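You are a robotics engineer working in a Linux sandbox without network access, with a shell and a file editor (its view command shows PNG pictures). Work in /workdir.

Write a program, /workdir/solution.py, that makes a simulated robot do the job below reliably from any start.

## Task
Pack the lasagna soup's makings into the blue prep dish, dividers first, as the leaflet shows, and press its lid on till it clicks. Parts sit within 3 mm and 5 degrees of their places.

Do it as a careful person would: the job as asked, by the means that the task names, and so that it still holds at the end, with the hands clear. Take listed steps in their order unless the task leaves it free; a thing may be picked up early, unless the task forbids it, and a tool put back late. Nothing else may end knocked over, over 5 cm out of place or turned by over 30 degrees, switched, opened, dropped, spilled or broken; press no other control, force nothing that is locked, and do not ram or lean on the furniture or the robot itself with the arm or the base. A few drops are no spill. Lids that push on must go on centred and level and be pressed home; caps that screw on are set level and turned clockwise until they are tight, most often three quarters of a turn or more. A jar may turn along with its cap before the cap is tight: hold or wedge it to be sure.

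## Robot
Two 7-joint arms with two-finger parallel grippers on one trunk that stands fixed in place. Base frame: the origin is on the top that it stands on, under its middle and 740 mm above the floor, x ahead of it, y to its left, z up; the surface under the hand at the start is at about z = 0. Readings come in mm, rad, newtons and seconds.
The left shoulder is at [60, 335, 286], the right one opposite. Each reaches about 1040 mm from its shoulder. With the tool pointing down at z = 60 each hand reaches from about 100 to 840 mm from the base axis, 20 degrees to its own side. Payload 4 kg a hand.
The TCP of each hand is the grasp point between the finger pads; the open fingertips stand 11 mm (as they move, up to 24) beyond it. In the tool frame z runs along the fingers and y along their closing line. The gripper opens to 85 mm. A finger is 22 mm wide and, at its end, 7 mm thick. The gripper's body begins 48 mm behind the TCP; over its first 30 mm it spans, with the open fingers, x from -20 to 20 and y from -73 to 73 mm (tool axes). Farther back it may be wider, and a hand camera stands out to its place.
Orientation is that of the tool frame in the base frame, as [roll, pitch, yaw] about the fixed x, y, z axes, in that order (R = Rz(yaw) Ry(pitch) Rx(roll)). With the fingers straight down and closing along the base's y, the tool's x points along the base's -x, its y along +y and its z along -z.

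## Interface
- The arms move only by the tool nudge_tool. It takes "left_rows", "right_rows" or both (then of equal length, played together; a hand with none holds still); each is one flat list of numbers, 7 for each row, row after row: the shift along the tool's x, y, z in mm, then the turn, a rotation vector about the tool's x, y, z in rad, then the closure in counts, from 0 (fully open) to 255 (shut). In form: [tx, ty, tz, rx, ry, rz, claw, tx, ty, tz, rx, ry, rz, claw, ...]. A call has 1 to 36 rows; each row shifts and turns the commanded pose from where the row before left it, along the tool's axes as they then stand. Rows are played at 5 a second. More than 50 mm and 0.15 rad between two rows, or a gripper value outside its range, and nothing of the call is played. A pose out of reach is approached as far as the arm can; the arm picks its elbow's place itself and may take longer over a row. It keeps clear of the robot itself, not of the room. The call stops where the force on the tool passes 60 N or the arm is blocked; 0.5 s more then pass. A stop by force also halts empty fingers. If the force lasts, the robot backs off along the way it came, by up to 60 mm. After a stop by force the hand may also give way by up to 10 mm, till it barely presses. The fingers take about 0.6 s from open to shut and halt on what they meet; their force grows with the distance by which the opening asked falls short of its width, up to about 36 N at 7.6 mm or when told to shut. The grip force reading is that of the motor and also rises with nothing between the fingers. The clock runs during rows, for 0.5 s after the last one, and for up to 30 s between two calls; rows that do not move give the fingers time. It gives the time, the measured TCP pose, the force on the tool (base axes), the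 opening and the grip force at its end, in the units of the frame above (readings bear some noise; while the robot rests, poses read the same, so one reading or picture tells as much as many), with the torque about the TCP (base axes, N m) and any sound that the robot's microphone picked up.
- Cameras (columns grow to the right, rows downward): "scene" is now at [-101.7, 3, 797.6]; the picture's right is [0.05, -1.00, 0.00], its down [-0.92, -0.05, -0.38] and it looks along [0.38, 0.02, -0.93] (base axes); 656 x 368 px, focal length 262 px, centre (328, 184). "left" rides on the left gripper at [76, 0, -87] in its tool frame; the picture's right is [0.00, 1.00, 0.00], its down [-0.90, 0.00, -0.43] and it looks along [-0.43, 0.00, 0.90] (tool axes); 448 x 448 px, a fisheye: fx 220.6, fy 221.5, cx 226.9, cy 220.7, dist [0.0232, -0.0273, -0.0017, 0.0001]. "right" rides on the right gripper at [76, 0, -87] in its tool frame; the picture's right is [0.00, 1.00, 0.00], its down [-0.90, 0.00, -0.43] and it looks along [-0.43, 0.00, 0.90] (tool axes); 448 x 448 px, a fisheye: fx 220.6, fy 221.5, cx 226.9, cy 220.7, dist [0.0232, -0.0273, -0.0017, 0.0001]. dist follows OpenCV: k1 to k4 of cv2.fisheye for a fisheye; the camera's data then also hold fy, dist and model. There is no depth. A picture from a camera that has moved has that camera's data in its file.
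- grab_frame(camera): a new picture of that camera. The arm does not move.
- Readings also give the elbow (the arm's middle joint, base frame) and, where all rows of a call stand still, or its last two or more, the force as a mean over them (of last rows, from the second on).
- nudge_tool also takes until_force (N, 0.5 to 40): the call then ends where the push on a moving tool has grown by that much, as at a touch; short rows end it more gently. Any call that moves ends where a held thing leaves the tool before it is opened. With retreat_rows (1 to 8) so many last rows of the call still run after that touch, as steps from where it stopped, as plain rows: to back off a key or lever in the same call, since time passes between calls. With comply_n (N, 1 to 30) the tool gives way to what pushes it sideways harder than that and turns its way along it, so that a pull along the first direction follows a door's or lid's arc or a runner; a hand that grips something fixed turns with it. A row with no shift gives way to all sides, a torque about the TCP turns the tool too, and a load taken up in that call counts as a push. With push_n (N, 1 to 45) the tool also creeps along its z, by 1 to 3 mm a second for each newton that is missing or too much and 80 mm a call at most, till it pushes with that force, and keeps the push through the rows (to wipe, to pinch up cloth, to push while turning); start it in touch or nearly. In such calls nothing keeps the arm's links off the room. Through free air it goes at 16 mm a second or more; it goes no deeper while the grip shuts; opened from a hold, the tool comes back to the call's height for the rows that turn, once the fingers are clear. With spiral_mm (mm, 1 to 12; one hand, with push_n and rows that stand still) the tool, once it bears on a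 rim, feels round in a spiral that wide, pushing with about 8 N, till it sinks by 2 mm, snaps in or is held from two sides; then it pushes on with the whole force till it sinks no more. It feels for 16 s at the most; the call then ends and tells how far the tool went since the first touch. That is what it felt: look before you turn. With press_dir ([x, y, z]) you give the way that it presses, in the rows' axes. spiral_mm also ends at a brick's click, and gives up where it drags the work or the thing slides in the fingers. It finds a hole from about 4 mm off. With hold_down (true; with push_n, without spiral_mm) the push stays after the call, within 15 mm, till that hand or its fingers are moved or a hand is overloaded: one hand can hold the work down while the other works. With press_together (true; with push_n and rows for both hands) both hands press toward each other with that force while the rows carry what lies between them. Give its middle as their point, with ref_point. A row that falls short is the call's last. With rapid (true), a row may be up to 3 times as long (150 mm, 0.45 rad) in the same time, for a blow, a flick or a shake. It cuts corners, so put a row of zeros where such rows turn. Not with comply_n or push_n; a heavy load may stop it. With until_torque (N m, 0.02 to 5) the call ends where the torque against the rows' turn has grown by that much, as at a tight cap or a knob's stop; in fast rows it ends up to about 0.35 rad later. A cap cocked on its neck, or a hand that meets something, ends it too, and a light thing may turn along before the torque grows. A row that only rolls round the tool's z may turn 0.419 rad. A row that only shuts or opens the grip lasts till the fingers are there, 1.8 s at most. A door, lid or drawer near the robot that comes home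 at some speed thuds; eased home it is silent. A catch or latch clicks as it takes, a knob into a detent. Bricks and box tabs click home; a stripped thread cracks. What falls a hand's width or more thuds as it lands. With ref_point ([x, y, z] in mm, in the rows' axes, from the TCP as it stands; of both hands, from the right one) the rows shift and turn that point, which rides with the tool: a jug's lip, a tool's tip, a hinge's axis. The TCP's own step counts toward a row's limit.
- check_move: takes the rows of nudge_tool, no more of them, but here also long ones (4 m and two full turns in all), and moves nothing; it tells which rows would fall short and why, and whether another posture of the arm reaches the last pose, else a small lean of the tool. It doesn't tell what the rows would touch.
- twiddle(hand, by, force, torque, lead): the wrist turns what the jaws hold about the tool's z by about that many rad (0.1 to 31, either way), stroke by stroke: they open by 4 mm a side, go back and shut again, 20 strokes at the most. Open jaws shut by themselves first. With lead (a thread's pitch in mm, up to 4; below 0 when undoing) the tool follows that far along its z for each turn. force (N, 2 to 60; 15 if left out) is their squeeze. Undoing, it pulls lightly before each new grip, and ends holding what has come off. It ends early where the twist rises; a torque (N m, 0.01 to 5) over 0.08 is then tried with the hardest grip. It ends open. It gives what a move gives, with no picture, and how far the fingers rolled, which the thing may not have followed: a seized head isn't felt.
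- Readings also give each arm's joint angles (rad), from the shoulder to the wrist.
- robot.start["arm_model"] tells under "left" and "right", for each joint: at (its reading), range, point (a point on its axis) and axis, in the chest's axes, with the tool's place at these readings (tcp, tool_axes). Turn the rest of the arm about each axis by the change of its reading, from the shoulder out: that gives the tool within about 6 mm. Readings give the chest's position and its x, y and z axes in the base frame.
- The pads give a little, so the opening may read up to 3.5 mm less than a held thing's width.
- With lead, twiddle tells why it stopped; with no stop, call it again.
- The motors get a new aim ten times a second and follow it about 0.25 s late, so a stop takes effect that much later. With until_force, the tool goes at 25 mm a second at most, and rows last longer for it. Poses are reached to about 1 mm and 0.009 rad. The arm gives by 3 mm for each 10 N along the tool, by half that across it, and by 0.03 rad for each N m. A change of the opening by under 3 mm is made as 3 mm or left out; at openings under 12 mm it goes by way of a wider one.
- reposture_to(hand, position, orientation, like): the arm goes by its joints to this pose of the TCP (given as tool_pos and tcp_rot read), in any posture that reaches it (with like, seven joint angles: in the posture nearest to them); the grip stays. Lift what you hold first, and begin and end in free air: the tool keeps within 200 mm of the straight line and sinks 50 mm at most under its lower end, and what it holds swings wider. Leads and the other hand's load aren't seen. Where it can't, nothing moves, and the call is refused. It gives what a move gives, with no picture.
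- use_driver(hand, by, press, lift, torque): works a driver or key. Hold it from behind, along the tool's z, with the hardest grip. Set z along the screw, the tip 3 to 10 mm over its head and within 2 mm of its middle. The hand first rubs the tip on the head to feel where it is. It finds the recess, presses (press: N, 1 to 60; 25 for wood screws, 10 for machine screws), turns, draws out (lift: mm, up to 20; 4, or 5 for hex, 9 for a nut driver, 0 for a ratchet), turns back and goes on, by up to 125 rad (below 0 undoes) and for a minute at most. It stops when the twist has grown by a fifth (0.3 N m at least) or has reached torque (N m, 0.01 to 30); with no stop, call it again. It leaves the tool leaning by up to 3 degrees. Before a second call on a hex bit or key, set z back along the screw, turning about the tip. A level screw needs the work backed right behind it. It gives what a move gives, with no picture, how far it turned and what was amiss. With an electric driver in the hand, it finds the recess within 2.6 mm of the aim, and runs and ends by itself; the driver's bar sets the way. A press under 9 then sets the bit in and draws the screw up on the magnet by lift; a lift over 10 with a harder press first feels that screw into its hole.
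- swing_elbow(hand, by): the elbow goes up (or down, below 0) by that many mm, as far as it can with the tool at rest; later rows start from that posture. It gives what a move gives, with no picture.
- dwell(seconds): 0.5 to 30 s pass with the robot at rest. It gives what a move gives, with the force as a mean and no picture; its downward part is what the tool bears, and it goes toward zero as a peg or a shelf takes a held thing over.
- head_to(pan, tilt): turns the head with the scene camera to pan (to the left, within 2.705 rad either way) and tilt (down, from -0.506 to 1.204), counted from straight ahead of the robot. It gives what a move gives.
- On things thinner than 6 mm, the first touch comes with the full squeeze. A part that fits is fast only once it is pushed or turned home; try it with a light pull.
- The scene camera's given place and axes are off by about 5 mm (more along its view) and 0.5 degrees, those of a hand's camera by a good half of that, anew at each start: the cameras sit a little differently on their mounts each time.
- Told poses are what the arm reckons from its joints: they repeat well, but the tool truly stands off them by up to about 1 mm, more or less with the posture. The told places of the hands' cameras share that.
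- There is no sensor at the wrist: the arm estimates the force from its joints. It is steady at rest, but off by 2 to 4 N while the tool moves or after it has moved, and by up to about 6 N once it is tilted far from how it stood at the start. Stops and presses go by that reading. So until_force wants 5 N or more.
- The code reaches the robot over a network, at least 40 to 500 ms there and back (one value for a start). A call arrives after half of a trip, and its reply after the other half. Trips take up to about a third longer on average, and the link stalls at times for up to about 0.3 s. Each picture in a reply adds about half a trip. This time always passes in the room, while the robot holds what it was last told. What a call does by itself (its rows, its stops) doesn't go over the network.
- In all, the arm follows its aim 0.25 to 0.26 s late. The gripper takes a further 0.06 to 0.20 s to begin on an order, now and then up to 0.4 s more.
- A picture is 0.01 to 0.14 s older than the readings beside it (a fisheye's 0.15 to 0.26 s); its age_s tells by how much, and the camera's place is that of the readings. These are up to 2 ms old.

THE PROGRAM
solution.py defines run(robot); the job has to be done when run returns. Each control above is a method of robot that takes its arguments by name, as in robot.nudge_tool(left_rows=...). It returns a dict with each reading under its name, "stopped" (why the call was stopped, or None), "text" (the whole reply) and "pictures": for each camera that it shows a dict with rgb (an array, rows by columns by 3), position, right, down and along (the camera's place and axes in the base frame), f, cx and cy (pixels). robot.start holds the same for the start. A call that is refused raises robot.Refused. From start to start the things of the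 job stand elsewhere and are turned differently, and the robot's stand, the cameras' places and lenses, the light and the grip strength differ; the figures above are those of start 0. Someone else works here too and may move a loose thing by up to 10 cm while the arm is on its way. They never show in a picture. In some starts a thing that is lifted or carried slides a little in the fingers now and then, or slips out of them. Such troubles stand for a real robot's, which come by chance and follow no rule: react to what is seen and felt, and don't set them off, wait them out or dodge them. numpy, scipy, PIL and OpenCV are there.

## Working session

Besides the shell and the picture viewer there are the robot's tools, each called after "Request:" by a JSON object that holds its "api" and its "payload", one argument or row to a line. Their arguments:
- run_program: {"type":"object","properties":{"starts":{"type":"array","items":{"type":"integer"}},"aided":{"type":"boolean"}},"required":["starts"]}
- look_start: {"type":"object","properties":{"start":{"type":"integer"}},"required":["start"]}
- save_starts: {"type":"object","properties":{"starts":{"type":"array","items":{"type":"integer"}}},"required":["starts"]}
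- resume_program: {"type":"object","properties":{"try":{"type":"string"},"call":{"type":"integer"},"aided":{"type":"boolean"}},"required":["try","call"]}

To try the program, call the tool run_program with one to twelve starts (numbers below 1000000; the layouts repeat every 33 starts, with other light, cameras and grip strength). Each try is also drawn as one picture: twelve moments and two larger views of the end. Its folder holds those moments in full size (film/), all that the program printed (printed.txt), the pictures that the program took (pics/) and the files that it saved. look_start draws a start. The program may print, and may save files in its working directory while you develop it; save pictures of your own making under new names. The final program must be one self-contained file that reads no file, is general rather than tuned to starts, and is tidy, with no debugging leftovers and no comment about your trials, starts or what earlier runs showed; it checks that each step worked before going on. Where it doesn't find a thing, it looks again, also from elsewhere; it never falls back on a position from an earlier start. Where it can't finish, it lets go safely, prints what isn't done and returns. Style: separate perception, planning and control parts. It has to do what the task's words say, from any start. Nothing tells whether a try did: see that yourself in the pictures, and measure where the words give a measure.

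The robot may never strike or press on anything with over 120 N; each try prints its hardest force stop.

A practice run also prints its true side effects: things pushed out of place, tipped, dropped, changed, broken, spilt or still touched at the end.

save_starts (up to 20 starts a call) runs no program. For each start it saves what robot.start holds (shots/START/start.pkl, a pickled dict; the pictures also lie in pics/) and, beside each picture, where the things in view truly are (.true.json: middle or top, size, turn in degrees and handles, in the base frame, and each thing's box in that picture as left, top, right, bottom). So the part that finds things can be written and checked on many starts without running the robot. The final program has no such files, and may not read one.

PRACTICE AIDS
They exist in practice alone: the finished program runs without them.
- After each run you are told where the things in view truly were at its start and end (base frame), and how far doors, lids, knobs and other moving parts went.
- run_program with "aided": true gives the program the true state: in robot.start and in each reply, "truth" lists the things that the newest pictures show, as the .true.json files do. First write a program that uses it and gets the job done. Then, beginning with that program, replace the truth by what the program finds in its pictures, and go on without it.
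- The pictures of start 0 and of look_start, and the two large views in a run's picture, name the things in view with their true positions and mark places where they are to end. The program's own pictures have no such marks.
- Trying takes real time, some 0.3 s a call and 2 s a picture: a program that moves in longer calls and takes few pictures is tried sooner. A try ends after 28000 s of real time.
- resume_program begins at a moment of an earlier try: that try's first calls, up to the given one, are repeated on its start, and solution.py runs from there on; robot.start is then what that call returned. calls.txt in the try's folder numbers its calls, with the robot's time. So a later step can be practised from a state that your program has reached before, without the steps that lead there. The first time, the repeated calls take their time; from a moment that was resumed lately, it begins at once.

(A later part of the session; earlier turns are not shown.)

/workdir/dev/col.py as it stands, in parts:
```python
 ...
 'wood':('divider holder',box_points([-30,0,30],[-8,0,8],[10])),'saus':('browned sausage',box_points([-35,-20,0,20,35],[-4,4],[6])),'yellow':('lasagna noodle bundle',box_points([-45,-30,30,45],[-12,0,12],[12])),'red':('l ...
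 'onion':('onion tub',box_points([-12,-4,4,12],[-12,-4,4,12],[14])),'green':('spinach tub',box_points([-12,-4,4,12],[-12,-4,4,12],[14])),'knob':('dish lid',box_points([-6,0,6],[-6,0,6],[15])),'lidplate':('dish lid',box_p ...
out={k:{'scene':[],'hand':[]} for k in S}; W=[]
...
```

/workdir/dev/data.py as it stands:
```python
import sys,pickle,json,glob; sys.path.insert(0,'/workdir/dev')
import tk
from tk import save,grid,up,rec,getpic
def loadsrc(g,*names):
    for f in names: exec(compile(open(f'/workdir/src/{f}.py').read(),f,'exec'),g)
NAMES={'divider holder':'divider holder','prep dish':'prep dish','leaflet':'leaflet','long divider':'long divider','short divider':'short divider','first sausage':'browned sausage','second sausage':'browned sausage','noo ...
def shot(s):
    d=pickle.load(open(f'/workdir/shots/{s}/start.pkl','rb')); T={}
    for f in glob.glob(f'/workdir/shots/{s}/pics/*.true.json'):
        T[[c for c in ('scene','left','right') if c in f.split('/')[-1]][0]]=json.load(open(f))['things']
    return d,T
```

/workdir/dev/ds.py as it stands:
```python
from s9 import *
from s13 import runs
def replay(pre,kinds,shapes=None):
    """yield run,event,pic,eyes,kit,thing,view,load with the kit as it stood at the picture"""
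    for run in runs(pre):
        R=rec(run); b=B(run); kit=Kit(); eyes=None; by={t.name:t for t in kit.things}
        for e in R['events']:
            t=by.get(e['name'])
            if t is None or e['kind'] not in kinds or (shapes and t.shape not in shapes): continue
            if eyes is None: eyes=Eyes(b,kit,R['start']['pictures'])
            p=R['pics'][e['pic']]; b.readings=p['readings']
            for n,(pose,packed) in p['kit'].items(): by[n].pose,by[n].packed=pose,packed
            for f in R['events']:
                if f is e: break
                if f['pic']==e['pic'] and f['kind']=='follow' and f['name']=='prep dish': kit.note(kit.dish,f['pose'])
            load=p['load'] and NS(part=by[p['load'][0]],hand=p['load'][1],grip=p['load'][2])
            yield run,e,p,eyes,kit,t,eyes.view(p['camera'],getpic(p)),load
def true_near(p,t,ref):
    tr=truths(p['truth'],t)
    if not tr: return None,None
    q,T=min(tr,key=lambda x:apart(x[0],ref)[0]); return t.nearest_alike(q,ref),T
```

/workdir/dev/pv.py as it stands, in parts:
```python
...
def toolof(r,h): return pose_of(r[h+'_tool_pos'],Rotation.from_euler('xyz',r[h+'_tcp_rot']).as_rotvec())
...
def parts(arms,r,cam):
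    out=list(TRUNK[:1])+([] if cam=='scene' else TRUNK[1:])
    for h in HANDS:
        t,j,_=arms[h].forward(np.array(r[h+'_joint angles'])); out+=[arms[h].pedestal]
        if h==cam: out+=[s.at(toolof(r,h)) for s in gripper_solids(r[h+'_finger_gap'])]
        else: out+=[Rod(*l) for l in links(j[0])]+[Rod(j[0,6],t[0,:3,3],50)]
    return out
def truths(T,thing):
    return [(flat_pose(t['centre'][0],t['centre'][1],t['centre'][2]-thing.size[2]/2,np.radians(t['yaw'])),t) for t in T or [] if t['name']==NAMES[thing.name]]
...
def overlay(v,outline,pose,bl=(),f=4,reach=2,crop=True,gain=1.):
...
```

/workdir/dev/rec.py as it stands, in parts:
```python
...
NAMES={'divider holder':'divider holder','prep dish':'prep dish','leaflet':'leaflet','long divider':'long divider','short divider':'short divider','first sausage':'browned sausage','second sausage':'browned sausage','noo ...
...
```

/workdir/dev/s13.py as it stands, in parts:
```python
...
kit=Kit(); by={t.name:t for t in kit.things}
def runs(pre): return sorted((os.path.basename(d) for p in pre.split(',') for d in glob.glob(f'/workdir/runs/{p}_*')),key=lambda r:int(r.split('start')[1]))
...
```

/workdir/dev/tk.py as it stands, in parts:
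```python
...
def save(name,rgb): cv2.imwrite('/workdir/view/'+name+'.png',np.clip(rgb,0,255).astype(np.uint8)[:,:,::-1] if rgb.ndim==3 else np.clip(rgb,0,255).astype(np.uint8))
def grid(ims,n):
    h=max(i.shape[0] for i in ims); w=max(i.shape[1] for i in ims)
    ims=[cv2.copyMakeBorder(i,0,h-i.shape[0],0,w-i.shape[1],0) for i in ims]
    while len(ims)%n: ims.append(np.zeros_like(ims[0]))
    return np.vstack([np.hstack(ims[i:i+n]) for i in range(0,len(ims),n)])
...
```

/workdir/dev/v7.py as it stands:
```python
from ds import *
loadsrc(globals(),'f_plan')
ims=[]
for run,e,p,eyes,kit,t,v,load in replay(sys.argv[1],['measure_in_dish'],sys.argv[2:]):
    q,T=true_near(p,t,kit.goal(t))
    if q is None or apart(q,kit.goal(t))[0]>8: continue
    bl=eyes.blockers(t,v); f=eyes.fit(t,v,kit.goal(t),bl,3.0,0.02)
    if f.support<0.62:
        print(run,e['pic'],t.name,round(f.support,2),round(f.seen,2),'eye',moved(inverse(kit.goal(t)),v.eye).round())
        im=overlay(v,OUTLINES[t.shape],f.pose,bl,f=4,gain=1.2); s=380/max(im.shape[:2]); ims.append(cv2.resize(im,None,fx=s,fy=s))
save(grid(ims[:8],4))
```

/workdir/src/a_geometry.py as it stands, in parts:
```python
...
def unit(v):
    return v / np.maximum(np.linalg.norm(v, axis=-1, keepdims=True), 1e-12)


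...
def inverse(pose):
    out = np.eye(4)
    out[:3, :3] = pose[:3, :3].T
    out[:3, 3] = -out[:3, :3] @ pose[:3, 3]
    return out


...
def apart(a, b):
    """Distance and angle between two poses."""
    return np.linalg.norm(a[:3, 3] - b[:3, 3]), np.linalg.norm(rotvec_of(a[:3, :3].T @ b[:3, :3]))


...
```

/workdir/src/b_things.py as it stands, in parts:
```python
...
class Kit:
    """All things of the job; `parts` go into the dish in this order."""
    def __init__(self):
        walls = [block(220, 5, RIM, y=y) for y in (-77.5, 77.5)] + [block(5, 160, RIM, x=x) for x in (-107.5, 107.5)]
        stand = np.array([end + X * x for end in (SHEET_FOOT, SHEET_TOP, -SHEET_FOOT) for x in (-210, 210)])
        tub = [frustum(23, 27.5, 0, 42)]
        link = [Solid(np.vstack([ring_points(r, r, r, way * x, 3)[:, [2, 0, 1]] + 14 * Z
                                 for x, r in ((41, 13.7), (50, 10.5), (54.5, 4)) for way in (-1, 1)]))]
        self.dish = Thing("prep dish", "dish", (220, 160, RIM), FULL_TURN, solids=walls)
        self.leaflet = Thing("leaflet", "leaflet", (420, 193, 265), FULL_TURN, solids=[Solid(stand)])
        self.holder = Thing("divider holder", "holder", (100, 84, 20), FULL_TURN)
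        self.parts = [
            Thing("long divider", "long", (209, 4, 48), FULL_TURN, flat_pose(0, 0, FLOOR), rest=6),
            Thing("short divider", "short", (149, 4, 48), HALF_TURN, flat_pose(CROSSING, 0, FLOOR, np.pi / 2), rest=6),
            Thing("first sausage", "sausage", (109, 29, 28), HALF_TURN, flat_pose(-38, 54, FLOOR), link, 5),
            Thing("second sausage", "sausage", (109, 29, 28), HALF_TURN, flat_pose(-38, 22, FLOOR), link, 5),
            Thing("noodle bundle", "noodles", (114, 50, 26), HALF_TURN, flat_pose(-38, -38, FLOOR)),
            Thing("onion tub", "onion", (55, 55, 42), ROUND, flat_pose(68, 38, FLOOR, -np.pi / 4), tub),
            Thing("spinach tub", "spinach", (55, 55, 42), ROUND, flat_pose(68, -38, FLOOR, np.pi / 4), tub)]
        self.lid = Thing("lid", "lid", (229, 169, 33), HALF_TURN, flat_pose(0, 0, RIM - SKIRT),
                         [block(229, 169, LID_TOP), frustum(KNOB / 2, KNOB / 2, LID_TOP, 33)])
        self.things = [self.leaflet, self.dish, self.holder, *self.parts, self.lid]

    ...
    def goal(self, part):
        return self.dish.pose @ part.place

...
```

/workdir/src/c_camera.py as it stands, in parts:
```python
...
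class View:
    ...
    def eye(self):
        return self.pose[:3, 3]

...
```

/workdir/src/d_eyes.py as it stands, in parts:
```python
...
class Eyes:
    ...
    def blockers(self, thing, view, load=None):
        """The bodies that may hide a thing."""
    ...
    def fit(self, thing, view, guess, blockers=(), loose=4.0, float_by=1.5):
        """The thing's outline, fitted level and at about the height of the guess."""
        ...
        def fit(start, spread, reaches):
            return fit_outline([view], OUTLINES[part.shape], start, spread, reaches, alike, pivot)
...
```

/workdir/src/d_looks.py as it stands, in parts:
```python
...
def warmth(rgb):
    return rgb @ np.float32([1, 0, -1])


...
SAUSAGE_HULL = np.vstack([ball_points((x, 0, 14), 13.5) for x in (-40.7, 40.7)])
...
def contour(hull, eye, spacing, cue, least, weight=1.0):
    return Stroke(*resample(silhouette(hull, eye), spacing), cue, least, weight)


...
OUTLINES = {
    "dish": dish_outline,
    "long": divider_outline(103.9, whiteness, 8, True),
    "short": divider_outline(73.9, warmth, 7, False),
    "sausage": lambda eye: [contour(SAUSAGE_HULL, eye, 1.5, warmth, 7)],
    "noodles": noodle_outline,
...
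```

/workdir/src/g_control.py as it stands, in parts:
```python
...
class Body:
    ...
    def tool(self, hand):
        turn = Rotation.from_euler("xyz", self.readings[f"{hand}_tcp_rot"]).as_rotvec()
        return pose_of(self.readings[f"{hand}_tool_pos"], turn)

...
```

View /workdir/view/a.png

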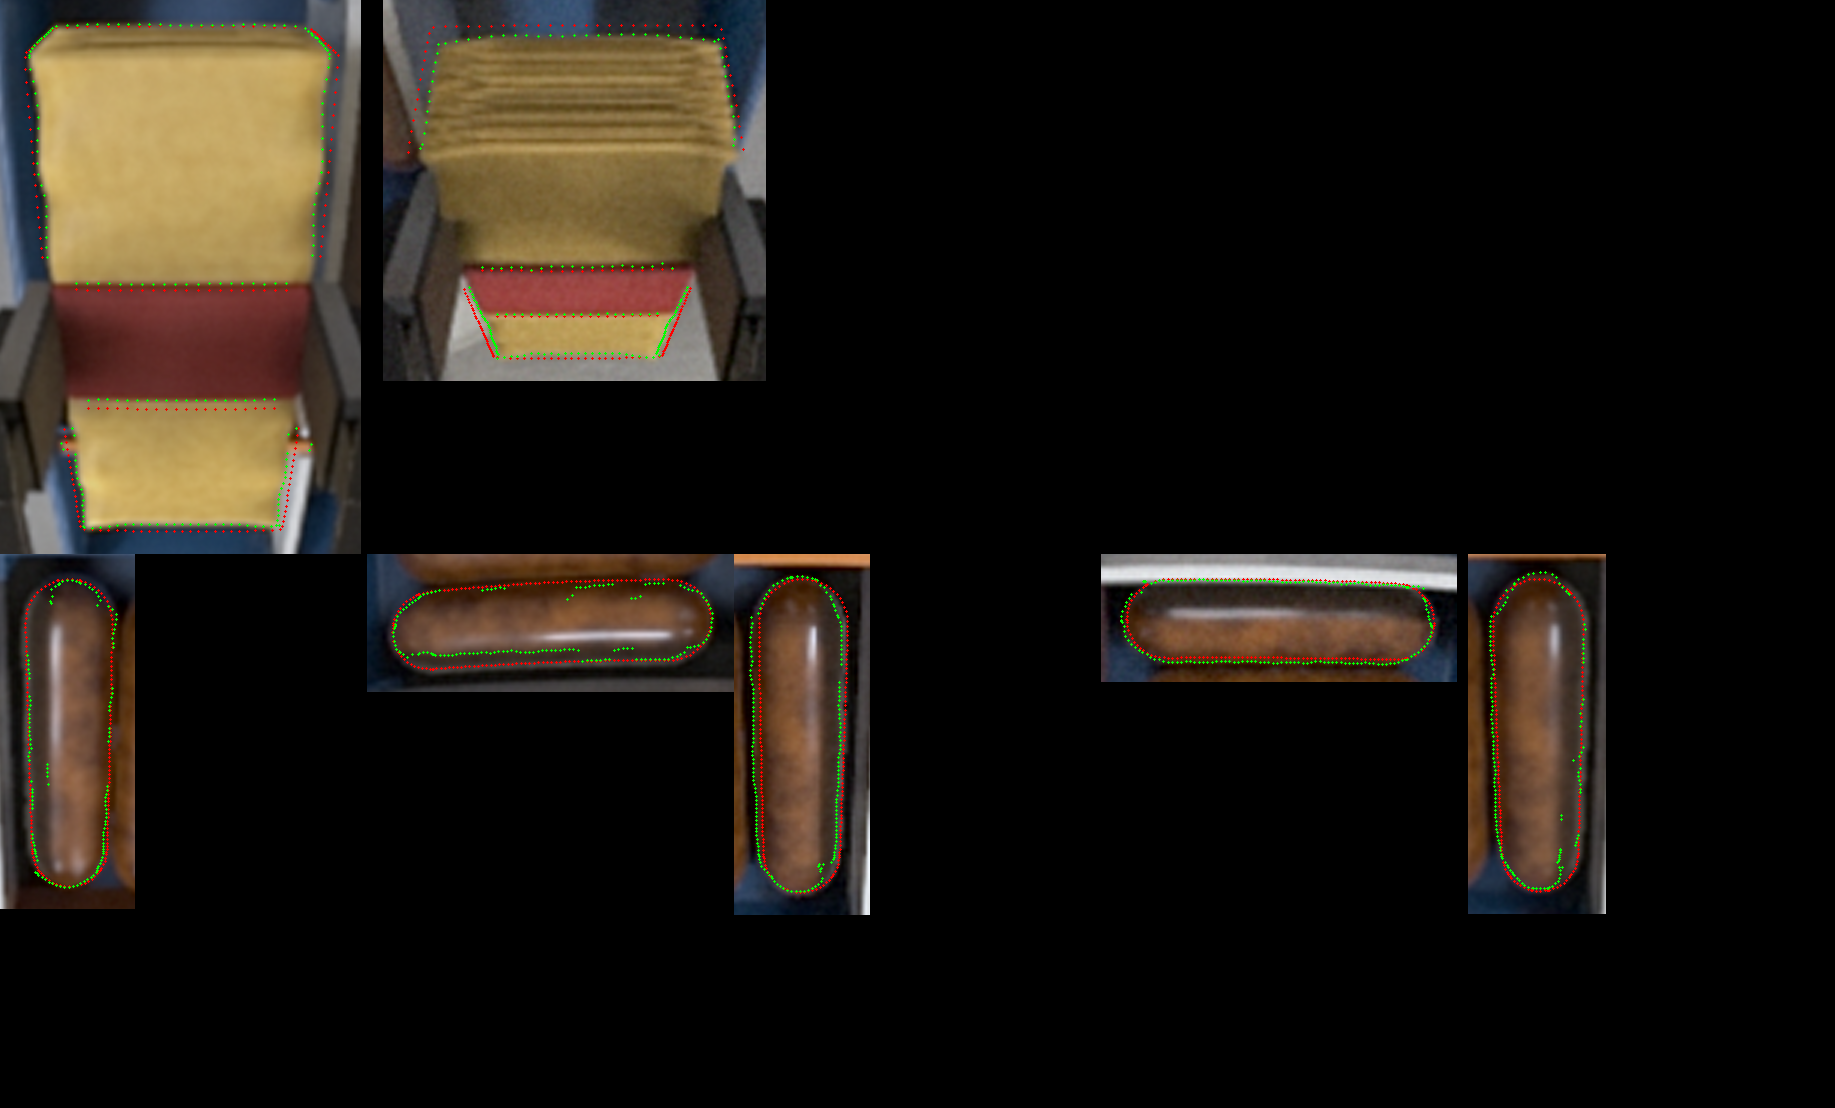

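```bash
cd /workdir/dev; sed -i "s/^save(grid(ims\[:8\],4))/save('a',grid(ims[:8],3))/" v7.py; grep -n "def save" -A3 tk.py; python v7.py 031 >/dev/null
```

```text
27:def save(name,rgb): cv2.imwrite('/workdir/view/'+name+'.png',np.clip(rgb,0,255).astype(np.uint8)[:,:,::-1] if rgb.ndim==3 else np.clip(rgb,0,255).astype(np.uint8))
28-def grid(ims,n):
29-    h=max(i.shape[0] for i in ims); w=max(i.shape[1] for i in ims)
30-    ims=[cv2.copyMakeBorder(i,0,h-i.shape[0],0,w-i.shape[1],0) for i in ims]
```

View /workdir/view/a.png

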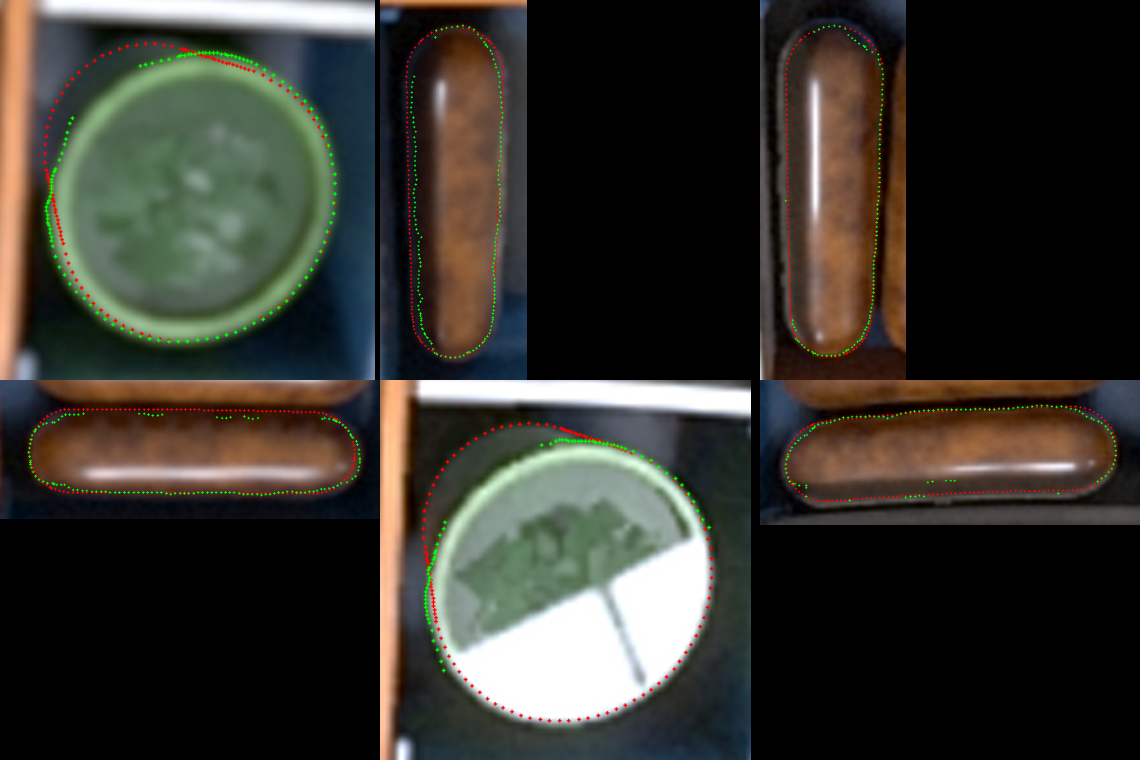

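```bash
cd /workdir/dev; cat > s17.py <<'E'
from ds import *
# final error of each part in the tool's level axes, and error of the first in-dish measure
E={}
for run in runs(sys.argv[1]):
    R=rec(run); kit=Kit()
    for t in kit.parts[2:]:
        ev=[e for e in R['events'] if e['name']==t.name]
        for a,b in zip(ev,ev[1:]):
            if a['kind']=='measure_grip' and b['kind']=='measure_in_dish' and a['result'] is not None:
                p,p2=R['pics'][a['pic']],R['pics'][b['pic']]; D=truths(p2['truth'],kit.dish)[0][0]; G=D@t.place; tool=toolof(p['readings'],p['camera'])
                q,x=true_near(p2,t,G); A=np.array([unit(tool[:3,0]*[1,1,0]),unit(tool[:3,1]*[1,1,0])])
                if apart(q,G)[0]>8: continue
                De=[e for e in R['events'] if e['pic']==b['pic'] and e['kind']=='follow'][0]['pose']
                s=[np.nan]*2 if b['result'] is None else A@(b['result']-De@t.place)[:3,3]
                E.setdefault((t.shape,'pitched' if abs(tool[2,0])>0.14 else ''),[]).append([*(A@(q-G)[:3,3]),*s])
for k,a in sorted(E.items()):
    a=np.array(a); d=a[:,2:]-a[:,:2]; print(*k,len(a),'true',a[:,:2].mean(0).round(1),a[:,:2].std(0).round(1),'seen',np.nanmean(a[:,2:],0).round(1),np.nanstd(a[:,2:],0).round(1),'seen-true',np.nanmean(d,0).round(1),np.nanstd(d,0).round(1))
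E
python s17.py 029,030,031
```

```text
noodles  15 true [-0.5 -0.1] [1.4 1. ] seen [-0.1 -0.1] [1.4 0.9] seen-true [ 0.4 -0.1] [0.5 0.6]
noodles pitched 9 true [ 3.  -0.2] [2.1 0.7] seen [ 4.  -0.2] [2.5 0.5] seen-true [ 1. -0.] [0.8 0.4]
onion  23 true [-0.   0.1] [0.7 0.8] seen [ 0.7 -0. ] [0.4 0.3] seen-true [ 0.7 -0.2] [0.7 0.6]
onion pitched 2 true [-0.7 -0.3] [0.2 0.2] seen [-0.6 -0.5] [0.  0.2] seen-true [ 0.1 -0.2] [0.2 0.4]
sausage  43 true [-0.1  0.1] [1.5 0.9] seen [-0.1  0.2] [2.1 2.1] seen-true [0.  0.1] [1.4 1.9]
sausage pitched 2 true [-3.4 -0.2] [1.5 0.1] seen [-4.   0.6] [0. 0.] seen-true [0.9 0.8] [0. 0.]
spinach  24 true [-0.2  0.1] [0.8 0.8] seen [0.5 0. ] [0.7 0.4] seen-true [ 0.7 -0.1] [0.9 0.7]
spinach pitched 1 true [-2.5 -1.6] [0. 0.] seen [-1.2 -1. ] [0. 0.] seen-true [1.3 0.5] [0. 0.]
```

```bash
cd /workdir/dev; python s13.py 030,031 "first sausage" 2>&1 | cut -c1-220 | head -40
```

```text
first sausage
_start8 l cam -1.0 grip [ 1.   0.1 41.4] est [-2.  -0.1 62.4] true [-1.   0.7 61. ] 6 low [-1.   0.7 35. ] end [0.9 0.1] seen [1.4 1.1 0. ]
start12 l cam 1.0 grip [ 0.2  0.2 42.2] est [ 3.  -0.1 62.8] true [ 1.8 -0.  63. ] 6 low [ 0.8  0.  36. ] end [-1.2  0.1] seen [-0.7 -0.1  0. ]
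start16 l cam 1.0 grip [-0.1  0.1 43.2] est [ 2.6 -0.2 63. ] true [ 1.9 -0.1 64. ] 6 low [ 1.9 -0.1 36. ] end [-0.3  0.4] seen [ 1.1 -0.3  0. ]
start19 l cam 1.0 grip [ 0.1 -0.1 41.3] est [ 1.8 -0.4 63. ] true [ 1.8  0.1 65. ] 6 low [ 0.9  0.3 39. ] end [-0.1  0.4] seen [ 0.6 -1.5 -0. ]
start20 l cam 1.0 grip [-0.2  0.1 40.6] est [ 1.9 -0.4 62.2] true [ 1.1 -0.3 61. ] 8 low [ 1.2  0.6 36. ] end [-1.9  0.1] seen None
start21 l cam -1.0 grip [ 0.7 -0.  41.4] est [-2.2 -0.4 62.6] true [-0.9 -1.  62. ] 5 low [-0.2 -0.3 36. ] end [ 1.2 -1.7] seen [ 2.9 -1.8  0. ]
start22 l cam -1.0 grip [ 0.3  0.  41.4] est [-1.6  0.1 62.2] true [ 0.1  0.1 62. ] 6 low [ 0.1  0.1 36. ] end [2.1 0.2] seen [ 3. -1.  0.]
start23 l cam 1.0 grip [ 1.   0.1 41.4] est [ 2.4 -0.5 62.6] true [ 0.2 -0.1 62. ] 6 low [ 0.2 -0.1 35. ] end [-1.8 -0.3] seen [-1.3 -1.3  0. ]
start24 l cam -1.0 grip [ 0.4 -0.1 41.4] est [-2.3  0.1 62.7] true [-0.9  0.  62. ] 6 low [-0.   0.5 36. ] end [2.2 0.6] seen [ 3.4 -0.6  0. ]
start25 l cam 1.0 grip [ 0.9  0.  41.4] est [ 2.  -0.7 62.8] true [ 1.5 -0.6 63. ] 174 low [ 0.5 -0.5 36. ] end [-0.5 -0.4] seen [-0.2 -0.9  0. ]
start26 l cam -1.0 grip [ 0.1 -0.  41.4] est [-1.6 -0.4 62.1] true [-0.5  0.3 62. ] 6 low [-0.5  0.3 36. ] end [ 1.4 -0.9] seen [ 1.9 -0.2  0. ]
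```

```bash
cd /workdir/dev; cat > s18.py <<'E'
from ds import *
loadsrc(globals(),'f_plan')
def logwarm(k): return lambda rgb: np.log((rgb[...,0]+k)/(rgb[...,2]+k))
def logred(k): return lambda rgb: np.log((rgb[...,0]+k)/(rgb[...,1:].mean(-1)+k))
def clipw(m): return lambda rgb: m*np.tanh(warmth(rgb)/m)
C={'warm7':(warmth,7),'warm4':(warmth,4),'log6':(logwarm(6),0.15),'log20':(logwarm(20),0.1),'red10':(logred(10),0.1),'clip20':(clipw(20),4),'clip10':(clipw(10),3)}
E={}
for run,e,p,eyes,kit,t,v,load in replay(sys.argv[1],['measure_in_dish'],['sausage']):
    q,T=true_near(p,t,kit.goal(t))
    if q is None: continue
    D=truths(p['truth'],kit.dish)[0][0]; true=(inverse(D@t.place)@q)[:2,3]
    if np.abs(true).max()>5: continue
    bl=eyes.blockers(t,v)
    for c,(cue,least) in C.items():
        OUTLINES['sausage']=lambda eye:[contour(SAUSAGE_HULL,eye,1.5,cue,least)]
        f=eyes.fit(t,v,kit.goal(t),bl,3.0,0.02); d=(inverse(kit.goal(t))@f.pose)[:2,3]-true
        E.setdefault((c,t.name[:3],'over' if v.eye[2]>230 else 'near'),[]).append([*d,f.support])
for k,a in sorted(E.items()):
    a=np.array(a); print(*k,len(a),'mean',a.mean(0).round(1),'sd',a[:,:2].std(0).round(1),'max',np.abs(a[:,:2]).max(0).round(1),'minsup',a[:,2].min().round(2))
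E
python s18.py 029,030,031
```

```text
clip10 fir near 22 mean [ 0.4 -1.   0.8] sd [1.2 0.7] max [2.9 1.9] minsup 0.59
clip10 fir over 24 mean [ 0.7 -0.3  0.7] sd [1.4 1.2] max [4.  2.4] minsup 0.49
clip10 sec near 22 mean [ 0.6 -0.4  0.5] sd [0.7 0.8] max [2.6 2.2] minsup 0.26
clip10 sec over 22 mean [1.  0.1 0.4] sd [1.2 1.1] max [3.  3.3] minsup 0.19
clip20 fir near 22 mean [ 0.4 -1.   0.8] sd [1.  0.6] max [2.2 1.8] minsup 0.62
clip20 fir over 24 mean [ 0.8 -0.5  0.8] sd [1.1 1. ] max [3.2 2.2] minsup 0.57
clip20 sec near 22 mean [0.9 0.4 0.7] sd [0.8 0.8] max [2.4 1.9] minsup 0.49
clip20 sec over 22 mean [0.9 0.4 0.6] sd [0.9 0.7] max [2.2 1.7] minsup 0.37
log20 fir near 22 mean [ 0.1 -0.8  0.8] sd [1.1 0.6] max [2.9 2.1] minsup 0.57
log20 fir over 24 mean [ 0.6 -0.2  0.8] sd [1.2 1. ] max [3.4 2.2] minsup 0.54
log20 sec near 22 mean [0.2 0.9 0.8] sd [0.8 0.9] max [1.6 2. ] minsup 0.57
log20 sec over 22 mean [0.4 1.  0.8] sd [1.  0.7] max [2.5 2.1] minsup 0.53
log6 fir near 22 mean [-0.1 -0.8  0.7] sd [1.3 0.7] max [3.3 2.2] minsup 0.53
log6 fir over 24 mean [0.5 0.1 0.8] sd [1.1 1.3] max [3.6 2.8] minsup 0.53
log6 sec near 22 mean [0.1 0.9 0.7] sd [1. 1.] max [2.1 2. ] minsup 0.51
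log6 sec over 22 mean [0.1 1.2 0.7] sd [1.2 0.7] max [2.9 2.5] minsup 0.48
red10 fir near 22 mean [-0.2 -0.9  0.8] sd [1.1 0.6] max [3.3 2.1] minsup 0.64
red10 fir over 24 mean [0.5 0.1 0.7] sd [1.6 1.2] max [4.  2.7] minsup 0.54
red10 sec near 22 mean [0.3 0.9 0.7] sd [1. 1.] max [2.4 2. ] minsup 0.5
red10 sec over 22 mean [0.3 1.1 0.7] sd [1.1 0.6] max [2.9 2.2] minsup 0.49
warm4 fir near 22 mean [ 0.4 -0.5  0.8] sd [0.7 0.5] max [1.6 1.3] minsup 0.51
warm4 fir over 24 mean [ 0.7 -0.4  0.9] sd [0.7 0.5] max [2.  1.3] minsup 0.63
warm4 sec near 22 mean [0.7 0.5 0.9] sd [0.6 0.7] max [1.8 1.6] minsup 0.66
warm4 sec over 22 mean [0.7 0.5 0.9] sd [0.6 0.6] max [1.6 1.7] minsup 0.52
warm7 fir near 22 mean [ 0.4 -0.4  0.8] sd [0.8 0.5] max [1.6 1.3] minsup 0.5
warm7 fir over 24 mean [ 0.6 -0.4  0.9] sd [0.7 0.5] max [1.9 1.3] minsup 0.55
warm7 sec near 22 mean [0.7 0.5 0.8] sd [0.6 0.7] max [1.8 1.8] minsup 0.57
warm7 sec over 22 mean [0.7 0.5 0.9] sd [0.6 0.6] max [1.6 1.7] minsup 0.45
```

```bash
cd /workdir/dev; python - <<'E'
from pv import *
R=rec('024_start104')
for t in R['pics'][-1]['truth']:
    if t['name'] in('oblong plate','long divider'): print(t)
import glob
for s in (0,5,10,28):
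    d,T=shot(s); print([ (t['name'][:6],t['size']) for t in T['scene'] if 'plate' in t['name']],{t['name'] for t in T['scene']}-set(NAMES.values()))
from ds import *
ims=[]
for run,e,p,eyes,kit,t,v,load in replay('031,029',['follow'],['dish']):
    if e['result'] is False and load:
        q,T=true_near(p,t,t.pose); bl=eyes.blockers(t,v,load); f=eyes.fit(t,v,t.pose,bl); print(run,e['pic'],round(f.support,2),round(f.seen,2),np.round(apart(f.pose,q),2))
        ims.append(overlay(v,OUTLINES['dish'],f.pose,bl,f=2,crop=False)[:640])
save('a',grid(ims[::2],2))
E
```

```text
{'name': 'long divider', 'centre': [400.0, -89.0, 36.0], 'size': [209.0, 4.0, 48.0], 'yaw': -87.0, 'tilt': 87, 'foot_top_z': [6.0, 67.0]}
[('oblong', [170.0, 130.0, 12.0])] {'oblong plate'}
[('oblong', [170.0, 130.0, 12.0])] {'oblong plate'}
[] set()
[('oblong', [170.0, 130.0, 12.0])] {'oblong plate'}
029_start1 41 0.58 0.72 [0.68 0.01]
031_start8 39 0.69 0.69 [1.08 0.  ]
031_start8 44 0.68 0.69 [1.07 0.  ]
```

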